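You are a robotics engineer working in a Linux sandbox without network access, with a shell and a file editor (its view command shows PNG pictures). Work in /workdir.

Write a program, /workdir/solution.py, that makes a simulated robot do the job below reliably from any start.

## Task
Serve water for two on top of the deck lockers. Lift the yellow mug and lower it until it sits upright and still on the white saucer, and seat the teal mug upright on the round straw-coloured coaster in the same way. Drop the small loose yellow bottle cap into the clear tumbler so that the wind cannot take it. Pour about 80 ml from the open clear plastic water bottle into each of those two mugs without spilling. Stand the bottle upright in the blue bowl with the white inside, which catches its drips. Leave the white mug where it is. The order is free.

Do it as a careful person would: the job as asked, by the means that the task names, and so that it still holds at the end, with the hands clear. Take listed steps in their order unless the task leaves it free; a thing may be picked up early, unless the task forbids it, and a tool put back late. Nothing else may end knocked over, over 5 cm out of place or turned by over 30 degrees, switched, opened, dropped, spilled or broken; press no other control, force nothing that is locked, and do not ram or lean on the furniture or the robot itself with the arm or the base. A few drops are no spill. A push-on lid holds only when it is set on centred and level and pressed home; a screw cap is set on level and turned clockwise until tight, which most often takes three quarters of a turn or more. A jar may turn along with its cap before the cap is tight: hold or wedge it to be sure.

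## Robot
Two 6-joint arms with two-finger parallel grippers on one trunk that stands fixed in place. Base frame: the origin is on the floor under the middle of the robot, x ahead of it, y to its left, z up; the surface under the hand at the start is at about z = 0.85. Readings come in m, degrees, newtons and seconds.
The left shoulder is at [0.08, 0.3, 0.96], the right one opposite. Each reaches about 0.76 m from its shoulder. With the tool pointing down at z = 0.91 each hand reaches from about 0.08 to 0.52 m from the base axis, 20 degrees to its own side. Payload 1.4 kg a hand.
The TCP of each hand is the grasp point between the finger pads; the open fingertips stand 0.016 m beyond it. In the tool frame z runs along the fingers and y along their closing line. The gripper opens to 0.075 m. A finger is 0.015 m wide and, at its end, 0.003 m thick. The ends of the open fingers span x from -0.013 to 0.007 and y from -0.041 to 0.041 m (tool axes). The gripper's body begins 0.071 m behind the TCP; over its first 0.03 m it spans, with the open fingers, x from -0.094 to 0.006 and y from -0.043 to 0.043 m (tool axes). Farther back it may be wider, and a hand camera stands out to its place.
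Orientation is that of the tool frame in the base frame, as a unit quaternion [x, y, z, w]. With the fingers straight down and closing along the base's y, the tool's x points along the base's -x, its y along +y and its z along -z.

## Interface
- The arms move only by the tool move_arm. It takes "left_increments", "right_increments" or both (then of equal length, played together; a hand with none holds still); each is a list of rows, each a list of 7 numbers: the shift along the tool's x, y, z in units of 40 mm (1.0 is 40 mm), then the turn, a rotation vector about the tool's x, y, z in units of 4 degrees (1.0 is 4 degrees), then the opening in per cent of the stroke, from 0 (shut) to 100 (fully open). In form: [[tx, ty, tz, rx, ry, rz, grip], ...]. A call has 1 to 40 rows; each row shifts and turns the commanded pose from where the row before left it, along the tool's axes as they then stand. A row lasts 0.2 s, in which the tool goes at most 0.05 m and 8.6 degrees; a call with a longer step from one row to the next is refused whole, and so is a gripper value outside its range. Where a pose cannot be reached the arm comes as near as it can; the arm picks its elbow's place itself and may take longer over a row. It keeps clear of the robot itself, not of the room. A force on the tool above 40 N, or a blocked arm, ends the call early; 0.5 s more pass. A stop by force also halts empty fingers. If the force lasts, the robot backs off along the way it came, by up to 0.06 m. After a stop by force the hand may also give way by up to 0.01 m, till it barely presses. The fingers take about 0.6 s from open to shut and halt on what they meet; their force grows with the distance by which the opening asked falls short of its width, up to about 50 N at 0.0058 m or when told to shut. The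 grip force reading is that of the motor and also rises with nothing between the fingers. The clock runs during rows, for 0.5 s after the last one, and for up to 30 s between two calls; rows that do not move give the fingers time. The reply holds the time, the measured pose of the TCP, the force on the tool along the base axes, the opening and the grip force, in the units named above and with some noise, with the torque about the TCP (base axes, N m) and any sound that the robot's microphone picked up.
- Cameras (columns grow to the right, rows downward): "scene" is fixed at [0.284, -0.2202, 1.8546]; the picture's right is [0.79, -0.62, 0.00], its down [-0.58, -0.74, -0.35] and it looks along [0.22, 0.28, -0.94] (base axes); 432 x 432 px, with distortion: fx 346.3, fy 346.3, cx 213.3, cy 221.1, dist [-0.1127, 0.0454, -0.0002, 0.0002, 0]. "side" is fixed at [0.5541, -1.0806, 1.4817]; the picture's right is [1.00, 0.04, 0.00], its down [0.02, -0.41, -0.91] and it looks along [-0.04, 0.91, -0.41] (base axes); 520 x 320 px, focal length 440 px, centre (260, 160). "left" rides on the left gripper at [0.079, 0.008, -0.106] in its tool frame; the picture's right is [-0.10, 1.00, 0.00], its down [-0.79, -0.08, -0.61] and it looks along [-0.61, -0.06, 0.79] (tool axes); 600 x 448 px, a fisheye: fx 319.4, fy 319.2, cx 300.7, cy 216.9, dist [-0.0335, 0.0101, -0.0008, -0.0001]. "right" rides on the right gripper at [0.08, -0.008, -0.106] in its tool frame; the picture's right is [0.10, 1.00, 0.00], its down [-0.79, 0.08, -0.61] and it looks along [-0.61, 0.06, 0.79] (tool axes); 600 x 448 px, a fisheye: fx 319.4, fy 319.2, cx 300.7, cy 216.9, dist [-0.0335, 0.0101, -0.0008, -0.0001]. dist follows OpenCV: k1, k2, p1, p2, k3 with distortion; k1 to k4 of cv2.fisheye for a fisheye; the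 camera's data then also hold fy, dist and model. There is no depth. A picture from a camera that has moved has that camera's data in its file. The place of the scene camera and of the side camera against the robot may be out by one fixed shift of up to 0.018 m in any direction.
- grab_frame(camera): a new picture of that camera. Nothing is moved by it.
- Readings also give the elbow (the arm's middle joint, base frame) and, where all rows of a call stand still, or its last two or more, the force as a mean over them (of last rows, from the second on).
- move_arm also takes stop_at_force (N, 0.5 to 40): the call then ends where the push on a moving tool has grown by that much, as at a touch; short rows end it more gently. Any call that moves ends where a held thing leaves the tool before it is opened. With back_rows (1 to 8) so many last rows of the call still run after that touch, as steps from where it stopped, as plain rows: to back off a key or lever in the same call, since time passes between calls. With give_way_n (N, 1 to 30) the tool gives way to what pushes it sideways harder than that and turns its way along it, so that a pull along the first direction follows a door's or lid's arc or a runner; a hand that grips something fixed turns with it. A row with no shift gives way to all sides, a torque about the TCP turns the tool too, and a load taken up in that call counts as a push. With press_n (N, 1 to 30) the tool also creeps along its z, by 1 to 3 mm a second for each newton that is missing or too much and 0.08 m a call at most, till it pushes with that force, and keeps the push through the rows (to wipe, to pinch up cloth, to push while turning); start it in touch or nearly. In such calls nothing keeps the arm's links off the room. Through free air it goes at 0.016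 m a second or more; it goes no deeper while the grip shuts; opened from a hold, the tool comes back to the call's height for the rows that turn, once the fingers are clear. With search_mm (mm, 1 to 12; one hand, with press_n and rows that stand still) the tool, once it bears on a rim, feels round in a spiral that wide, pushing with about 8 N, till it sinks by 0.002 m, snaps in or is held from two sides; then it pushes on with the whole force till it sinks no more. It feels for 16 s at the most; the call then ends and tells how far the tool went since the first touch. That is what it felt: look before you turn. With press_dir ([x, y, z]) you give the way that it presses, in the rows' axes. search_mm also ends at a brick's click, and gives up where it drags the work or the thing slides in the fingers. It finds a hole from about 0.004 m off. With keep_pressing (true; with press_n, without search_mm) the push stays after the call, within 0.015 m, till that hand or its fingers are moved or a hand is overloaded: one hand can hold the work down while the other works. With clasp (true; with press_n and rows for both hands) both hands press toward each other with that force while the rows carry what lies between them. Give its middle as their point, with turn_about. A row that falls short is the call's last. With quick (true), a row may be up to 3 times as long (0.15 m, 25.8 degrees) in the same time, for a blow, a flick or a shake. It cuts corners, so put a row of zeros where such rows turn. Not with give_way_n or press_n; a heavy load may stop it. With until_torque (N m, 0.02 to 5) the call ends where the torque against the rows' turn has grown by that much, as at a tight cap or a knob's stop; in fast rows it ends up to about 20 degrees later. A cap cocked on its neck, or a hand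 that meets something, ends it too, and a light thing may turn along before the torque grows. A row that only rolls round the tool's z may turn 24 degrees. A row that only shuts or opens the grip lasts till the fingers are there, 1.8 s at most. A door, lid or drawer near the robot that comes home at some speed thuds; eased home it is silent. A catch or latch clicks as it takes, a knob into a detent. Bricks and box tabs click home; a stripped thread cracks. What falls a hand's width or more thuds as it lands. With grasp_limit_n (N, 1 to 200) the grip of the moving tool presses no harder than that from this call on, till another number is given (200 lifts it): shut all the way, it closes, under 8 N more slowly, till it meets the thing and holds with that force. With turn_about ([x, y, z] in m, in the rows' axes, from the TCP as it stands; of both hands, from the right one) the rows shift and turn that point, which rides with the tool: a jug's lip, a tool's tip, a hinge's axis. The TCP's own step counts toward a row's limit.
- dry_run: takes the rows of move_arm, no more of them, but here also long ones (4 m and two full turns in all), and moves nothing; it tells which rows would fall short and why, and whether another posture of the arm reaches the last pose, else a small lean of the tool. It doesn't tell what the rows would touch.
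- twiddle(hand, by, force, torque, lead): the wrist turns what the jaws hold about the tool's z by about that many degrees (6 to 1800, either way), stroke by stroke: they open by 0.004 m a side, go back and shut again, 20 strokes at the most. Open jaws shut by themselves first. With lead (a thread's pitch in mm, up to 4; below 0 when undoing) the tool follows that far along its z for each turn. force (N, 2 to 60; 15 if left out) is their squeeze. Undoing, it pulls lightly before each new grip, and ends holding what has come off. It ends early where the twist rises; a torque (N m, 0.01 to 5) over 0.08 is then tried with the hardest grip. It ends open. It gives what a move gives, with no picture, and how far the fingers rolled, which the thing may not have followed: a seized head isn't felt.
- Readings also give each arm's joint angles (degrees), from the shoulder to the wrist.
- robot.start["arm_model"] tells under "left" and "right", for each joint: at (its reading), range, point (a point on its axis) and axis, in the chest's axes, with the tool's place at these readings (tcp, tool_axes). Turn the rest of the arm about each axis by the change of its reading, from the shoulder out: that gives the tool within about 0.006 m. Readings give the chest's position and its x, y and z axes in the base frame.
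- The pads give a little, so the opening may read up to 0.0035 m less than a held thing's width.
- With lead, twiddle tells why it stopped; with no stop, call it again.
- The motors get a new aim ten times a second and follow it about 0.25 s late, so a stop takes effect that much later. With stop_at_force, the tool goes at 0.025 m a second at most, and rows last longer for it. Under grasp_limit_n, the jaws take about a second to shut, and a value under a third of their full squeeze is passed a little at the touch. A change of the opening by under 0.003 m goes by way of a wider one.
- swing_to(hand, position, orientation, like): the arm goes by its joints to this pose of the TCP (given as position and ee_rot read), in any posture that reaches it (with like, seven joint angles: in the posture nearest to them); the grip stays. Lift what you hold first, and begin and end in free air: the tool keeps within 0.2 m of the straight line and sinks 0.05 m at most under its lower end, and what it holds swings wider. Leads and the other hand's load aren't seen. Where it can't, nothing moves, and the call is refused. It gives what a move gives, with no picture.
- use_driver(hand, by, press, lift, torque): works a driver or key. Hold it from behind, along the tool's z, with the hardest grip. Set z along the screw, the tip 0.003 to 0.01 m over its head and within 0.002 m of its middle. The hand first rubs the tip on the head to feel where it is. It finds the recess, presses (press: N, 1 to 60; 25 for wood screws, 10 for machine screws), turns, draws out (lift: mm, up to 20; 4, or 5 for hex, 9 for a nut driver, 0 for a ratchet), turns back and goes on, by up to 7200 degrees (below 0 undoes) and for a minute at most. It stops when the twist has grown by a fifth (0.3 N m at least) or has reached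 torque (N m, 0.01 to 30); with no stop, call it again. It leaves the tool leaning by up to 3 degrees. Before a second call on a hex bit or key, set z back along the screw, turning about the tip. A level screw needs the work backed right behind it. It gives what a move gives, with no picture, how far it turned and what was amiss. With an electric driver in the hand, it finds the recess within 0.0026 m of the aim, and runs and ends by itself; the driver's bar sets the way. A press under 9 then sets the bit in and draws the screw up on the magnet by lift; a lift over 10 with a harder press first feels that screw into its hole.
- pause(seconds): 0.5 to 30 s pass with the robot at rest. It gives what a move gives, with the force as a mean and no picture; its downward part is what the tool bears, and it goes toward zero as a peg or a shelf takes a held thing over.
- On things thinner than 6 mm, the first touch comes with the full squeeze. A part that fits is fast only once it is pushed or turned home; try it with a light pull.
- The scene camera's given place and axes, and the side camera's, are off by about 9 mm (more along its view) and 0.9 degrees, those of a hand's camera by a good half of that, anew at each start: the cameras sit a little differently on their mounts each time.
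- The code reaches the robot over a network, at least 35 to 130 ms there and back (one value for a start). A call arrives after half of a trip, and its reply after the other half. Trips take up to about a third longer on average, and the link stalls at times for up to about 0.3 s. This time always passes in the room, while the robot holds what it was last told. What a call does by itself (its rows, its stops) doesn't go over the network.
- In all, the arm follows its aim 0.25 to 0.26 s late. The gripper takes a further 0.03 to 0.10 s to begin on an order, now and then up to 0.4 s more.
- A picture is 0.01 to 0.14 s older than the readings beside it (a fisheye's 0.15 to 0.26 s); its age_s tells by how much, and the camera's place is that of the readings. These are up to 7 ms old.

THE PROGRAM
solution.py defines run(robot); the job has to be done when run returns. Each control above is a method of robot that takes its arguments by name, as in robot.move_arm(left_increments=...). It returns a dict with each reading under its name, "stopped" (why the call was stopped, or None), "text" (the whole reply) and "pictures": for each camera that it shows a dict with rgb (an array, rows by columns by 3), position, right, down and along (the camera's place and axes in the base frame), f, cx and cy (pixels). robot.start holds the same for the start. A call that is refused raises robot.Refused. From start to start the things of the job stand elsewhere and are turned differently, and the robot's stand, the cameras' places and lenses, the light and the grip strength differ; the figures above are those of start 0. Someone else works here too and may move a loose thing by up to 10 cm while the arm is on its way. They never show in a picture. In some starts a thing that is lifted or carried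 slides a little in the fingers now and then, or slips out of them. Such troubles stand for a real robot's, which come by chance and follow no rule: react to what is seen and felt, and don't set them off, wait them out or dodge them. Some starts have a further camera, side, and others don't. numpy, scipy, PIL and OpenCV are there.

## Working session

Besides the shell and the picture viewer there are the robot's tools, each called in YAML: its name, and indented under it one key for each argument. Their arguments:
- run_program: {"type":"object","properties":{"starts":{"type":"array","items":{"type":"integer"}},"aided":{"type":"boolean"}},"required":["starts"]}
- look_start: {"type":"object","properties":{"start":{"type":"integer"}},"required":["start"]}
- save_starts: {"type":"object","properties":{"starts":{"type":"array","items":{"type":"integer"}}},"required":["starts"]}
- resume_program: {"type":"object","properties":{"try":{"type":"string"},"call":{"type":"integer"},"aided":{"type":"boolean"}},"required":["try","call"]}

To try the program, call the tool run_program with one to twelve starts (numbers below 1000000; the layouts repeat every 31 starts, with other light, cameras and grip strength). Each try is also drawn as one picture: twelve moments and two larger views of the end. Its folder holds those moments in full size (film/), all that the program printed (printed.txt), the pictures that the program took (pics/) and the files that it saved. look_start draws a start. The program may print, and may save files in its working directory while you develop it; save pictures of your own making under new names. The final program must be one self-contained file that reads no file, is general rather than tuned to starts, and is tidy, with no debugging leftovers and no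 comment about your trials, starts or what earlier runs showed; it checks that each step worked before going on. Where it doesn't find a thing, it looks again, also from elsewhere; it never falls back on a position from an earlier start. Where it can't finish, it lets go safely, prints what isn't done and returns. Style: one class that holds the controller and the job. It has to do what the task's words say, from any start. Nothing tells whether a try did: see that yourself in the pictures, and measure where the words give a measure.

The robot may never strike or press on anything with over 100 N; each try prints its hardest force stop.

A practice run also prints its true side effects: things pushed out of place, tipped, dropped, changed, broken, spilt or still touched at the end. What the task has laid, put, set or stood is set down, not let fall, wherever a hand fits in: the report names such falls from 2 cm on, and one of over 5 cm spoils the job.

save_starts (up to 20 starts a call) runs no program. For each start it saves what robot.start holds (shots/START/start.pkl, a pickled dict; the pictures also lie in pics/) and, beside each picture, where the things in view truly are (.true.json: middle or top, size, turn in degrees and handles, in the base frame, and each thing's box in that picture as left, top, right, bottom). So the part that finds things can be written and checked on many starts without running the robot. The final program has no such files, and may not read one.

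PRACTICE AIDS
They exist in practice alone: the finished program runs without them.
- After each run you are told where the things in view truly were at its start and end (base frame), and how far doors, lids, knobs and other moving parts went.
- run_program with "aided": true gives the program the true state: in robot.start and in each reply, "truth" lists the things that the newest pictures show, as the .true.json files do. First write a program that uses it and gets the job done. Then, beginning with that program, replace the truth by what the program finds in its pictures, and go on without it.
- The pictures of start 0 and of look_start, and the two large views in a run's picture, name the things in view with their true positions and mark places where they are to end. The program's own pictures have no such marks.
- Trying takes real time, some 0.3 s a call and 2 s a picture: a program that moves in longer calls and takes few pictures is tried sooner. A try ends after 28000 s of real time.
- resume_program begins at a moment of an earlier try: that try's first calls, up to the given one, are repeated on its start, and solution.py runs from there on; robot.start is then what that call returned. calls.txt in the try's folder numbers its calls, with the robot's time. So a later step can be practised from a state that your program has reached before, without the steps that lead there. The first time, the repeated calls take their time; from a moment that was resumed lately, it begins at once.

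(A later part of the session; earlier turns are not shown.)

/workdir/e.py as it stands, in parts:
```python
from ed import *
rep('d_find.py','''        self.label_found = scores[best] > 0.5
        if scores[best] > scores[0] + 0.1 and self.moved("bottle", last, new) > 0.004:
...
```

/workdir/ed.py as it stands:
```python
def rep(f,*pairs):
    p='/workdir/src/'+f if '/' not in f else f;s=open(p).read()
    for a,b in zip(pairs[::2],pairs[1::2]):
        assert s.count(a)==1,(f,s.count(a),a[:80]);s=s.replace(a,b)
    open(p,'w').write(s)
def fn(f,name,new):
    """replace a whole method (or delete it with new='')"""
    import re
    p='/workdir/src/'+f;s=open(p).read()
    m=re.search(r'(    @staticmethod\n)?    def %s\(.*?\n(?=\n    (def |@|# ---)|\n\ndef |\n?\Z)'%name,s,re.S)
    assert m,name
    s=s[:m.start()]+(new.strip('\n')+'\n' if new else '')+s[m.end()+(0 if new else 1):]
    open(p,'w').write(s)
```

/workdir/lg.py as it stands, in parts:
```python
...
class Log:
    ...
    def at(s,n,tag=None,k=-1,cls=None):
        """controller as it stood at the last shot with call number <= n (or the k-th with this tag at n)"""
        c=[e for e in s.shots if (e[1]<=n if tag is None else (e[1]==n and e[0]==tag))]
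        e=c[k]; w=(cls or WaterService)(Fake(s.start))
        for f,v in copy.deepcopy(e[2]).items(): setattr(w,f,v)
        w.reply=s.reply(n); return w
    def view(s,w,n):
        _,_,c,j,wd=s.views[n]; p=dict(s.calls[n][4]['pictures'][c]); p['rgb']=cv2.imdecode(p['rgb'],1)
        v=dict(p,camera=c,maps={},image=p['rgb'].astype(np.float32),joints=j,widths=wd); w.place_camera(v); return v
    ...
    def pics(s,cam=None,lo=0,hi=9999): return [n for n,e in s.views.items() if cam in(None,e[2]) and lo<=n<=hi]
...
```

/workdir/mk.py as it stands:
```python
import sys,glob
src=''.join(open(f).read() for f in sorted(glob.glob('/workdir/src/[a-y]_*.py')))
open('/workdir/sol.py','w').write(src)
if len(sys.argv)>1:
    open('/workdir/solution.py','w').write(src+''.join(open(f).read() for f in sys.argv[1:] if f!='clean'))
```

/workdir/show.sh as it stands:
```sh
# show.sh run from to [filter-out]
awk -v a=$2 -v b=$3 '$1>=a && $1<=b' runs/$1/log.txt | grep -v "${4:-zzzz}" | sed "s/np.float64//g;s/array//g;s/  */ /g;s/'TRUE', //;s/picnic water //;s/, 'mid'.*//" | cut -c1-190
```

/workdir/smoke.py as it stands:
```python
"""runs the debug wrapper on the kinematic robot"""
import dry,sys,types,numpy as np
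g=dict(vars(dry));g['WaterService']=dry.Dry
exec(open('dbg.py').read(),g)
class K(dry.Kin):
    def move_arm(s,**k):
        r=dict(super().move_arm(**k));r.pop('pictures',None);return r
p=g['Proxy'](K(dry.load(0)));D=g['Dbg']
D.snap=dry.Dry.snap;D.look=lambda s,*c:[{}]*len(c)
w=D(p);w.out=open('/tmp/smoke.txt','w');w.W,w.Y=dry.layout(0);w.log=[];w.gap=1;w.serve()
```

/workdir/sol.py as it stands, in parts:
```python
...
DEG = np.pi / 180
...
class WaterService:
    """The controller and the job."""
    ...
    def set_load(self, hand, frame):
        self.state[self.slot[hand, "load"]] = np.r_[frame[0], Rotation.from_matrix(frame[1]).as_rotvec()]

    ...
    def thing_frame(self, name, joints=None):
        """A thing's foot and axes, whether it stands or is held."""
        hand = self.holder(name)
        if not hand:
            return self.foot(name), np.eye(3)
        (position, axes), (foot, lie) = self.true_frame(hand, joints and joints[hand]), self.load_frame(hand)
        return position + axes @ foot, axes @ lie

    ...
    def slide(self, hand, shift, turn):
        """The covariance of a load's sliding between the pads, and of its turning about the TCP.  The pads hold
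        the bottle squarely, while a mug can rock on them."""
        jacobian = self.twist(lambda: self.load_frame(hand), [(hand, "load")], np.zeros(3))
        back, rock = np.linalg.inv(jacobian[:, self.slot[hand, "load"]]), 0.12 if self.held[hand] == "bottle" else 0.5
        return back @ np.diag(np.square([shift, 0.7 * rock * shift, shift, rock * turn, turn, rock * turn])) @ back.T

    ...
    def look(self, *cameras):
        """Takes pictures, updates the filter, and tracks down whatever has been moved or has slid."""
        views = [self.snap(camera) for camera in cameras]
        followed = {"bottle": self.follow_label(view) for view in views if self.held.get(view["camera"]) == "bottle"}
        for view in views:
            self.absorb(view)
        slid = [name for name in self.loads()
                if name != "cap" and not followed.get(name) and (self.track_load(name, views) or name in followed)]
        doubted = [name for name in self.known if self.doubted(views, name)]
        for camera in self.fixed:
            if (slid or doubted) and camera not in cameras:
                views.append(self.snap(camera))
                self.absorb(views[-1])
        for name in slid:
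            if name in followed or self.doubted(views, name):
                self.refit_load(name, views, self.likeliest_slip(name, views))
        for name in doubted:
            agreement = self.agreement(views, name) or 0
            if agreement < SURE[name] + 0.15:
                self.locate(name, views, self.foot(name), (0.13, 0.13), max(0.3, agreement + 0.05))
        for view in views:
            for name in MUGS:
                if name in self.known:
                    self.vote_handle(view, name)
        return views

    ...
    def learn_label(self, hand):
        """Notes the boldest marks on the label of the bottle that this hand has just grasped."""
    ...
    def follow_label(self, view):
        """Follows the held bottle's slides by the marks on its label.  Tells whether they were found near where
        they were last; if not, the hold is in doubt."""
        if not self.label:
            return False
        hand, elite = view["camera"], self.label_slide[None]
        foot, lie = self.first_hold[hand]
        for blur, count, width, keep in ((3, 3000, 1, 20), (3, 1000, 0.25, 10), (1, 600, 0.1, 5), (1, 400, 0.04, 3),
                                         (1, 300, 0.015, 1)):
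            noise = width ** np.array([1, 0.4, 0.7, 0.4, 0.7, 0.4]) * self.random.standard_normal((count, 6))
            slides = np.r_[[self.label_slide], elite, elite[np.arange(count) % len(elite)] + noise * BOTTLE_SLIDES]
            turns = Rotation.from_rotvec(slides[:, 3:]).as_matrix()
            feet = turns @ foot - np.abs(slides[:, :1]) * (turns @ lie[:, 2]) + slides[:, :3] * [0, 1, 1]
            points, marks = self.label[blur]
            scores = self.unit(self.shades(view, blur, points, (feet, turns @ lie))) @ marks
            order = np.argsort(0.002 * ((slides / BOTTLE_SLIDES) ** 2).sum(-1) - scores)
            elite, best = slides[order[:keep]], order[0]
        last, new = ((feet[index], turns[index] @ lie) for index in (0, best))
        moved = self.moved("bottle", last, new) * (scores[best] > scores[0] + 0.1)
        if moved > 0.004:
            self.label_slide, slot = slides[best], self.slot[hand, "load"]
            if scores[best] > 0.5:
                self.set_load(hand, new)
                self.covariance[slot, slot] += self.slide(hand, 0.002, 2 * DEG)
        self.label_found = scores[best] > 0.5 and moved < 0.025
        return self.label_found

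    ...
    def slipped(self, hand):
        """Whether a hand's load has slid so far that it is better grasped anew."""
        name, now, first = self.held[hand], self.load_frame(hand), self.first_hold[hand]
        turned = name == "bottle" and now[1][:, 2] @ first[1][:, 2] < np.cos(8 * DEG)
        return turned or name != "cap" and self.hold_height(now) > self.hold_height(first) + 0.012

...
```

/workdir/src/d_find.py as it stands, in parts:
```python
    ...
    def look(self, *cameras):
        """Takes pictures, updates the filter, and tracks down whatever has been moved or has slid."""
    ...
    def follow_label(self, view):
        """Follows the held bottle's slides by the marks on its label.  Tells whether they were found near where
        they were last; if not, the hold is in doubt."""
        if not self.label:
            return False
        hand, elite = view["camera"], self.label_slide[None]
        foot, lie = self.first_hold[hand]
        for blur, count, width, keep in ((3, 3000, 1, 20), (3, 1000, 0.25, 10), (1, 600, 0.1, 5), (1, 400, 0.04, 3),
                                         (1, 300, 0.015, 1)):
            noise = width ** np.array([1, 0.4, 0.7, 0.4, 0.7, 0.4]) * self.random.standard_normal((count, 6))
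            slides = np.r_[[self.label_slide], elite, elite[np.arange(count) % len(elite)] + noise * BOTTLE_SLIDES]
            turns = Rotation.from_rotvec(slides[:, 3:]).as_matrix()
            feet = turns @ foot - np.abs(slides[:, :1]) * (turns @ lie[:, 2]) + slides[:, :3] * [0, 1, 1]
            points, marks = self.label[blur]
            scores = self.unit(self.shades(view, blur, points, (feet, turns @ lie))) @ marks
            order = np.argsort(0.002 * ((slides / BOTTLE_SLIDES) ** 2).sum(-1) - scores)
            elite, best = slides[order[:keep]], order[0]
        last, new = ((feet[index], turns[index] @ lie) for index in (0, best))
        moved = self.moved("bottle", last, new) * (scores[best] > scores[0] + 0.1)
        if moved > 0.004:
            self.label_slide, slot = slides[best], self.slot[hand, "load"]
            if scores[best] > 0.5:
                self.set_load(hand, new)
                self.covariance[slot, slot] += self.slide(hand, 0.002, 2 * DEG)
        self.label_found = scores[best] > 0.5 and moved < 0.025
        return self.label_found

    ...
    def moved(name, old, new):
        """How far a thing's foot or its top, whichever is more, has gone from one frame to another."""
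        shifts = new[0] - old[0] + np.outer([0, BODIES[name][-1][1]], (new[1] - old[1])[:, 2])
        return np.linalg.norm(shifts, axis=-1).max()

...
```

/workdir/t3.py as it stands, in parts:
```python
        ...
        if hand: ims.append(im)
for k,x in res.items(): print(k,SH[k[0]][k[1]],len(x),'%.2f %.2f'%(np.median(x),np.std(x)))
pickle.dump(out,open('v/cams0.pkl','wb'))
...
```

View /workdir/v/a.png

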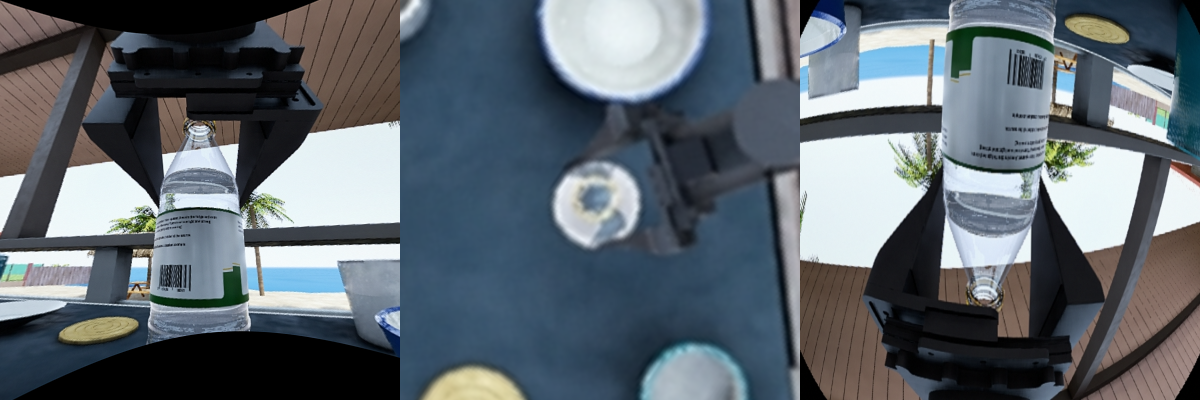

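```bash
cd /workdir && cat > q2.py <<'E'
from lg import *
import sys,inspect,textwrap
src=textwrap.dedent(inspect.getsource(WaterService.follow_label)).replace("    if moved > 0.004:","    self.dbg=(scores[0],scores[best],slides[best][:3]*1000,np.degrees(slides[best][3:]))\n    if moved > 0.004:")
ns={};exec(src,sol.__dict__,ns);WaterService.follow_label=ns['follow_label']
for run in sys.argv[1:]:
    L=Log(run)
    if 'side camera 0' in open(f'runs/{run}/printed.txt').read(): L.start['pictures'].pop('side')
    lab=None
    for n in L.pics('right'):
        sh=[e for e in L.shots if e[1]>=n][0]
        if sh[0]=='lift' and sh[1]==n and sh[2]['held']['right']=='bottle':
            w=L.at(n,'lift'); v=L.view(w,n); w.snap=lambda c:v; w.absorb=lambda v:None; w.learn_label('right'); lab=w.label; print(run,n,'learn'); k=0; continue
        w=L.at(n-1)
        if w.held['right']!='bottle': lab=None
        if lab and k<4:
            k+=1; w.label=lab; w.label_slide=np.zeros(6); v=L.view(w,n); w.follow_label(v); print('  ',n,'%.2f %.2f'%w.dbg[:2],*w.dbg[2:])
E
OMP_NUM_THREADS=1 python q2.py 028_start236 028_start227 $(ls runs | grep ^027) 2>&1 | tail -70 | cut -c1-200
```

```text
027_start207 78 learn
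   81 0.98 0.98 [ 0.1 -0.1 -0. ] [-0.1  0.2  0. ]
   86 0.95 0.95 [-0.  -0.  -0.1] [ 0.1 -0.   0.2]
   89 0.94 0.94 [-0.  -0.  -0.1] [ 0.1 -0.   0.2]
   96 0.95 0.95 [-0.1 -0.  -0. ] [0.1 0.2 0.1]
027_start207 125 learn
   131 -0.07 0.40 [-2.2  0.9  9.6] [ 0.6  5.7 -0.2]
   138 -0.07 0.42 [-0.1  1.4  8.8] [-1.8  2.5  0.4]
   143 0.04 0.43 [-50.2  -0.5  -2.9] [ 0.6 -5.9  0.1]
   147 0.10 0.46 [-45.2  -1.2   2.9] [ 1.9 -2.3  0.9]
027_start207 181 learn
   184 0.91 0.91 [-0.  -0.  -0.1] [ 0.1 -0.   0.2]
   189 0.82 0.85 [-1.1  0.2 -0.8] [-0.4  1.1  0.4]
   192 0.88 0.88 [-0.  -0.  -0.1] [ 0.1 -0.   0.2]
   200 0.87 0.88 [-0.1  0.2 -0.2] [-0.1  0.1 -0.1]
027_start227 29 learn
   34 0.07 0.71 [-43.9   1.7   1.5] [-1.8 -1.4 -0.6]
   39 0.12 0.70 [-43.1   1.7   0.8] [-0.9 -3.  -0.7]
027_start227 67 learn
   70 0.99 0.99 [ 0.3 -0.  -0.3] [-0.1 -0.   0.3]
   75 0.99 0.99 [-0.1  0.2 -0.2] [-0.1  0.1 -0.1]
   78 0.98 0.98 [ 0.4  0.1 -0.1] [-0.1  0.4 -0.1]
   85 0.96 0.96 [-0.1  0.1  0.1] [0.1 0.3 0. ]
027_start227 114 learn
   120 0.21 0.59 [-37.4  -1.4   0. ] [-0.5 -2.4  1.4]
   125 0.14 0.63 [36.9 -1.2  0.4] [ 1.4 -3.   0.6]
   128 0.19 0.62 [-36.4  -2.5  -1.8] [ 1.  -5.2  2. ]
   135 0.21 0.57 [-36.6  -0.9  -0.2] [ 0.9 -3.7  0.3]
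027_start227 165 learn
   168 1.00 1.00 [0. 0. 0.] [0. 0. 0.]
   173 0.13 0.74 [-33.4  -0.6  -2.9] [ 1.3 -4.7 -1. ]
   176 0.16 0.75 [35.4 -0.6 -0.8] [-0.3 -0.7 -0.5]
   183 0.14 0.79 [35.7  0.3 -0.4] [-0.5  0.1 -1.2]
027_start227 207 learn
   210 0.99 0.99 [0. 0. 0.] [0. 0. 0.]
   215 0.94 0.95 [-0.7  0.  -0.3] [ 0.1  0.8 -0.3]
   218 0.93 0.94 [-0.7  0.  -0.3] [ 0.1  0.8 -0.3]
   227 0.93 0.93 [ 0.2  0.1 -0.1] [-0.1  0.1 -0.2]
027_start231 29 learn
   34 0.03 0.61 [-46.7   0.5  -2.8] [ 0.1 -4.9 -0.4]
   39 0.06 0.59 [46.5  1.7 -3.4] [-0.6 -5.7 -1.2]
027_start231 69 learn
   72 0.98 0.98 [-0.1 -0.  -0. ] [0.1 0.2 0.1]
   75 0.96 0.97 [ 0.2  0.1 -0.1] [-0.1  0.1 -0.2]
   78 0.95 0.96 [ 0.2  0.1 -0.1] [-0.1  0.1 -0.2]
   85 0.95 0.95 [ 0.3  0.1 -0.2] [-0.3  0.1 -0.1]
027_start231 112 learn
   118 -0.18 0.62 [47.9 -0.7 -0.8] [ 0.2 -4.1  0.2]
   123 -0.22 0.64 [-47.6  -0.9  -2.3] [ 0.7 -5.6  0.2]
   126 -0.24 0.73 [-47.8  -0.6  -2.8] [ 0.2 -5.5  0.2]
   138 -0.20 0.72 [-47.7  -0.7  -2.7] [ 0.2 -5.5  0.3]
027_start231 179 learn
   182 1.00 1.00 [0. 0. 0.] [0. 0. 0.]
   187 0.94 0.95 [-0.  -0.  -0.1] [ 0.1 -0.   0.2]
   190 0.96 0.96 [ 0.5 -0.1 -0.4] [0.3 0.5 0.1]
   197 0.96 0.96 [-0.1  0.2 -0.2] [-0.1  0.1 -0.1]
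027_start236 27 learn
   32 0.08 0.49 [-43.    2.   -3.2] [-1.  -5.9 -1.6]
   35 0.07 0.44 [-43.8  -1.1  -2.1] [ 1.7 -3.8  0.1]
   42 0.03 0.48 [-44.2   2.   -1.1] [-1.7 -2.6 -1.5]
027_start236 69 learn
   72 1.00 1.00 [-0.1 -0.  -0. ] [0.1 0.2 0.1]
   77 0.98 0.98 [0. 0. 0.] [0. 0. 0.]
   80 0.99 0.99 [0. 0. 0.] [0. 0. 0.]
   87 0.99 0.99 [0. 0. 0.] [0. 0. 0.]
027_start236 120 learn
   126 0.47 0.53 [0.  0.1 1. ] [-0.2  1.6 -0.3]
   131 0.44 0.54 [6.4 0.8 8.3] [-0.7  4.6  1.5]
   137 0.44 0.55 [-5.4 -0.2  6.4] [ 0.5  2.1 -1.4]
   142 0.44 0.56 [8.5 0.1 7.5] [-0.2  8.8 -1.2]
```

```bash
cd /workdir && bash show.sh 028_start227 110 175 'settle\|lip miss\|plan_placing\|-> .array\|things\|travel' | cut -c1-200 | head -50
```

```text
110 177.3 look right bot61
112 180.5 grip right 0.0 7
113 183.1 -> width 0.0578 42.1 err [ 0.4 -0.5 0.6] None
113 183.1 lift right 4.6
113 183.1 HARNESS drop 0.055168096615410514
119 191.2 LABEL False [-3.5 -0. -1.4] [ 1. -1.3 1. ]
120 191.2 WIDE bottle [115.8 0.2 66.7] [-48.7 -0.2 -30.2]
120 191.2 SLID bottle
120 191.2 look right bot65
120 191.2 look scene bow93 sau99 yel72 tea71 coa91 whi95 cap98 tum80 bot30
120 191.2 load bottle foot [ 703.1 -405.4 39.5] tilt [-17. 3.1] inhand [113.7 -1.6 64.9] [-48.8 0.7 -30. ] W 4.2 w 56.9 run 38 ('bottle', [0.655, -0.393, 0.99], 'tilt', 10, [0.877, 1.102]
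123 198.8 LABEL False [-3.5 -0. -1.4] [ 1. -1.3 1. ]
124 198.8 WIDE bottle [113.3 0.2 65.1] [-48.7 -0.2 -30.2]
124 198.8 look left bow87 whi85 bot47
124 198.8 look right bot64
124 198.8 look scene bow92 sau99 yel72 tea68 coa92 whi94 cap98 tum80 bot29
124 198.8 load bottle foot [ 702.8 -407.3 41.7] tilt [-17. 3.7] inhand [113.8 -1.9 63.9] [-48.9 1. -29.8] W 4.2 w 56.9 run 38 ('bottle', [0.655, -0.393, 0.991], 'tilt', 10, [0.878, 1.103]
126 203.6 set_aside right
126 203.6 place right .
130 207.8 LABEL False [-3.5 -0. -1.4] [ 1. -1.3 1. ]
130 207.8 SLID bottle
130 207.8 WIDE bottle [119.4 0.2 52.9] [-51.6 -0.2 -25. ]
130 207.8 look right bot56
130 207.8 look scene bow95 sau99 yel71 coa91 whi94 cap98 tum80 bot43
130 207.8 load bottle foot [ 704.5 -345. 73.4] tilt [-6.8 -0.4] inhand [118.4 1. 52.7] [-51. -0.3 -26.1] W 4.2 w 56.9 run 38 ('bottle', [0.686, -0.342, 1.045], 'tilt', 7, [0.934, 1.156]
134 211.5 LABEL False [-3.5 -0. -1.4] [ 1. -1.3 1. ]
134 211.5 WIDE bottle [119.4 0.2 52.9] [-51.6 -0.2 -25. ]
134 211.5 look right bot62
134 211.5 look scene bow95 sau99 yel71 coa91 whi93 cap98 tum79
134 211.5 look left bow74 bot86
134 211.5 load bottle foot [ 749.9 -305.8 45.6] tilt [-3.3 0. ] inhand [119.8 1.3 47.5] [-51.8 -0.3 -24.5] W 4.2 w 56.9 run 37 ('bottle', [0.736, -0.299, 1.008], 'tilt', 4, [0.899, 1.118]
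140 216.6 LABEL False [-3.5 -0. -1.4] [ 1. -1.3 1. ]
140 216.6 WIDE bottle [127.1 0.2 41.2] [-53.9 -0.2 -19.5]
140 216.6 look right bot59
140 216.6 look scene bow95 sau99 yel71 coa91 whi93 cap98 tum78
140 216.6 look left bow64 whi72 bot71
140 216.6 load bottle foot [ 753.8 -304.1 31.5] tilt [-2.8 0.1] inhand [120.5 1.3 45.7] [-52. -0.3 -24. ] W 4.2 w 56.9 run 37 ('bottle', [0.741, -0.298, 0.993], 'tilt', 4, [0.884, 1.103]
148 224.3 LABEL False [-3.5 -0. -1.4] [ 1. -1.3 1. ]
148 224.3 WIDE bottle [127.1 0.2 41.2] [-53.9 -0.2 -19.5]
148 224.3 look right bot58
148 224.3 look scene bow95 sau99 yel71 coa91 whi92 cap98 tum79
148 224.3 look left bow67 bot76
148 224.3 load bottle foot [ 750.4 -301.4 2.4] tilt [-0.9 -0. ] inhand [120.9 1.4 44.8] [-52.1 -0.3 -23.9] W 4.2 w 56.9 run 37 ('bottle', [0.742, -0.296, 0.964], 'tilt', 2, [0.856, 1.072]
150 228.2 lower right [ 761.2 -303.1 977.6 -0.2 23.2 -0.3]
151 231.2 -> width 0.0569 39.8 err [-5.2 0.9 -5.4] [ 745.2 -301.1 -6.3]
152 231.2 LABEL False [-3.5 -0. -1.4] [ 1. -1.3 1. ]
153 231.2 WIDE bottle [127.1 0.2 41.2] [-53.9 -0.2 -19.5]
153 231.2 look right bot64
153 231.2 look scene bow95 sau99 yel71 coa91 whi92 cap98 tum79
153 231.2 load bottle foot [ 746.9 -300.2 -2.3] tilt [-0.2 0.2] inhand [121. 1.6 43.9] [-52.1 -0.5 -23.9] W 4.2 w 56.9 run 37 ('bottle', [0.74, -0.295, 0.957], 'tilt', 1, [0.85, 1.064]
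```

```bash
cd /workdir && grep -c "LABEL" runs/026_*/log.txt runs/025_*/log.txt | tr '\n' ' '; echo; grep "LABEL" runs/026_*/log.txt runs/025_*/log.txt | grep -v 026_start227 | cut -c1-120 | head -30; OMP_NUM_THREADS=1 python q2.py 028_start236 028_start227 2>&1 | head -40 | cut -c1-200
```

```text
runs/026_start217/log.txt:1 runs/026_start218/log.txt:1 runs/026_start219/log.txt:2 runs/026_start220/log.txt:0 runs/026_start221/log.txt:1 runs/026_start222/log.txt:0 runs/026_start223/log.txt:0 runs/026_start224/log.txt:3 runs/026_start225/log.txt:3 runs/026_start226/log.txt:1 runs/026_start227/log.txt:10 runs/026_start229/log.txt:0 runs/025_start200/log.txt:1 runs/025_start201/log.txt:1 runs/025_start202/log.txt:2 runs/025_start203/log.txt:4 runs/025_start204/log.txt:0 runs/025_start205/log.txt:1 runs/025_start206/log.txt:0 runs/025_start207/log.txt:0 runs/025_start208/log.txt:7 runs/025_start209/log.txt:1 runs/025_start210/log.txt:0 runs/025_start57/log.txt:4 
runs/026_start217/log.txt:225 478.6   LABEL True [-0.2  0.1  1.8] [-0.6 -3.8 -0.4]
runs/026_start218/log.txt:183 401.9  LABEL True [-0.   0.3 -1.8] [-0.7 -1.   0.8]
runs/026_start219/log.txt:148 261.0  LABEL True [ 3.1 -0.2  1.3] [ 0.8 -3.1  0. ]
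runs/026_start219/log.txt:210 422.4   LABEL True [-5.6 -0.3  0.9] [ 0.2 -5.7 -0.2]
runs/026_start221/log.txt:144 284.5  LABEL True [ 1.  -0.2  0.6] [-0.3 -3.  -0.3]
runs/026_start224/log.txt: 96 182.7    LABEL False [-45.3  -0.8  -2.9] [-1.2  1.4 -0.9]
runs/026_start224/log.txt:105 192.8     LABEL False [-45.3  -0.8  -2.9] [-1.2  1.4 -0.9]
runs/026_start224/log.txt:240 502.6   LABEL True [-0.1  1.  -2.6] [-1.6 -2.2 -0.7]
runs/026_start225/log.txt:169 342.5  LABEL True [ 0.4  0.1 -1.4] [-1.2 -1.4 -1. ]
runs/026_start225/log.txt:199 408.4  LABEL True [-0.2  0.3 -2.9] [-1.5 -2.6 -1.2]
runs/026_start225/log.txt:212 447.7   LABEL True [-1.7  0.7 -8. ] [-1.9 -8.2 -1.6]
runs/026_start226/log.txt:126 229.7   LABEL True [-6.4 -0.  -2.1] [0.4 0.8 0.5]
runs/025_start200/log.txt:169 389.9  LABEL True [ 0.2  0.6 -0.8] [-2.1 -1.7 -0.4]
runs/025_start201/log.txt:178 403.6  LABEL True [0.1 0.  0.8] [ 0.4 -2.3  0.4]
runs/025_start202/log.txt:266 549.5  LABEL True [ 0.1  0.4 -0.8] [-1.6 -1.8 -1. ]
runs/025_start202/log.txt:289 596.1  LABEL True [-1.2  0.2 -0.9] [-0.5 -5.  -1.2]
runs/025_start203/log.txt:227 464.9  LABEL True [ 0.3  0.2 -0.9] [-0.8 -4.8 -0.2]
runs/025_start203/log.txt:236 474.7   LABEL True [ 1.3 -0.1 -1. ] [-0.7 -7.2 -0.4]
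runs/025_start203/log.txt:313 666.7   LABEL True [-14.   -0.4  -6. ] [-2.  -0.1 -1.4]
runs/025_start203/log.txt:320 675.8   LABEL True [-6.5  0.1 -2.6] [ 0.1 -8.9 -0.2]
runs/025_start205/log.txt:229 499.9  LABEL True [-0.1  0.  -1.7] [-1.3 -1.6 -0.8]
runs/025_start208/log.txt:155 296.8  LABEL True [-13.3  -0.3  -5.3] [-1.1  4.3 -1.7]
runs/025_start208/log.txt:170 327.0  LABEL True [3.8 0.  1. ] [-0.6 -3.3 -0.2]
runs/025_start208/log.txt:203 435.6  LABEL True [20.2 -0.2 -6. ] [-1.8  4.4 -2.1]
runs/025_start208/log.txt:214 458.6   LABEL True [24.5 -0.4 -5.2] [-0.8  3.2 -1.7]
runs/025_start208/log.txt:219 464.9   LABEL False [24.5 -0.4 -5.2] [-0.8  3.2 -1.7]
runs/025_start208/log.txt:226 482.1  LABEL False [24.5 -0.4 -5.2] [-0.8  3.2 -1.7]
runs/025_start208/log.txt:230 494.3  LABEL False [24.5 -0.4 -5.2] [-0.8  3.2 -1.7]
runs/025_start209/log.txt:258 584.9   LABEL True [ 0.2  0.5 -0.7] [-1.3 -1.6 -1.1]
runs/025_start57/log.txt:163 363.8  LABEL True [0.6 0.1 0.2] [ 0.  -2.1  0.1]
028_start236 27 learn
   32 0.02 0.42 [44.7 -1.1  0. ] [ 0.5 -0.8  0.4]
   36 0.02 0.50 [-44.    2.    0.4] [-0.7 -1.3 -1.7]
   39 0.02 0.48 [43.6  0.6 -1.8] [ 1.1 -3.5 -1.1]
   42 -0.00 0.50 [44.7  0.6 -0.2] [ 0.1 -1.  -0.9]
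028_start227 28 learn
   33 0.12 0.66 [-48.6  -0.5  -2.5] [ 1.  -5.6 -0.1]
   37 0.11 0.66 [48.9 -0.7 -1.2] [ 0.4 -4.2  0.2]
   42 0.14 0.66 [-48.6  -0.1  -2.6] [ 0.5 -5.4 -0.2]
028_start227 71 learn
   74 1.00 1.00 [-0.1 -0.  -0. ] [0.1 0.2 0.1]
   79 0.99 0.99 [-0.  -0.  -0.1] [ 0.1 -0.   0.2]
   82 0.99 0.99 [-0.  -0.  -0.1] [ 0.1 -0.   0.2]
   89 0.07 0.93 [ 4.6  0.1 -2. ] [ 1.  -0.4  0.8]
028_start227 207 learn
   210 1.00 1.00 [0. 0. 0.] [0. 0. 0.]
   213 0.98 0.98 [ 0.2  0.1 -0.1] [-0.1  0.1 -0.2]
   216 0.99 0.99 [0. 0. 0.] [0. 0. 0.]
   223 0.98 0.98 [0. 0. 0.] [0. 0. 0.]
```

```bash
cd /workdir && python - <<'E'
from ed import *
rep('d_find.py','''        moved = self.moved("bottle", last, new) * (scores[best] > scores[0] + 0.1)
        if moved > 0.004:
            self.label_slide, slot = slides[best], self.slot[hand, "load"]
            if scores[best] > 0.5:
                self.set_load(hand, new)
                self.covariance[slot, slot] += self.slide(hand, 0.002, 2 * DEG)
''','''        moved = self.moved("bottle", last, new) * (scores[best] > scores[0] + 0.1)
        if moved > 0.004 and scores[best] > np.clip(scores[0] + 0.25, 0.35, 0.5):
            self.label_slide, slot = slides[best], self.slot[hand, "load"]
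            self.set_load(hand, new)
            self.covariance[slot, slot] += self.slide(hand, 0.002, 2 * DEG)
''')
E
python mk.py && OMP_NUM_THREADS=1 python smoke.py 2>&1 | tail -3
cat > q3.py <<'E'
from lg import *
L=Log('028_start236'); L.start['pictures'].pop('side')
w=L.at(27,'lift'); v=L.view(w,27); w.snap=lambda c:v; w.absorb=lambda v:None; w.learn_label('right'); lab=w.label
for seed in range(6):
    w=L.at(31,'before'); w.label=lab; w.random=np.random.default_rng(seed); ns=iter([32,33]); w.snap=lambda c:L.view(w,next(ns))
    w.look('right'); print(w.label_found,w.slipped('right'),(w.thing_frame('bottle')[0])*1000,w.label_slide[:3]*1000)
E
OMP_NUM_THREADS=1 python q3.py
```

```text
Water is served.
False True [ 565.4 -222.6  852.3] [-44.4  -1.2  -1.2]
False True [ 565.  -222.4  852.3] [44.7 -1.1  0. ]
False True [ 569.6 -223.7  857.1] [42.9 -1.6 -5.3]
False True [ 566.2 -222.5  851.9] [-43.2   1.5  -2.2]
False True [ 558.  -226.4  852.3] [45.1 -0.9  0.8]
False True [ 565.  -223.1  852.2] [44.1  1.7  0.6]
```

```bash
cd /workdir && grep -n "'  load'" dbg.py | cut -c150-600; grep -n "s.shot('measure')" dbg.py | cut -c150-500; python mk.py dbg.py; cp -r src bak/s029; python -c "
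for s in range(1000,1031): print(s,s%31,end=' | ')"
```

```text
 w %.1f run %.0f' % (s.weight[h], s.reply[h + '_width'] * 1000, 1000 * (s.hold_height(s.load_frame(h)) - s.hold_height(s.first_hold[h]))), t and ('TRUE', t['name'], t['centre'], 'tilt', t['tilt'], t['foot_top_z'], 'mid', (c * 1000)))
.arccos(s.thing_frame('bottle')[1][2, 2])), [t['tilt'] for t in s.robot.truth if 'bottle' in t['name']]); return r
1000 8 | 1001 9 | 1002 10 | 1003 11 | 1004 12 | 1005 13 | 1006 14 | 1007 15 | 1008 16 | 1009 17 | 1010 18 | 1011 19 | 1012 20 | 1013 21 | 1014 22 | 1015 23 | 1016 24 | 1017 25 | 1018 26 | 1019 27 | 1020 28 | 1021 29 | 1022 30 | 1023 0 | 1024 1 | 1025 2 | 1026 3 | 1027 4 | 1028 5 | 1029 6 | 1030 7 | 
```

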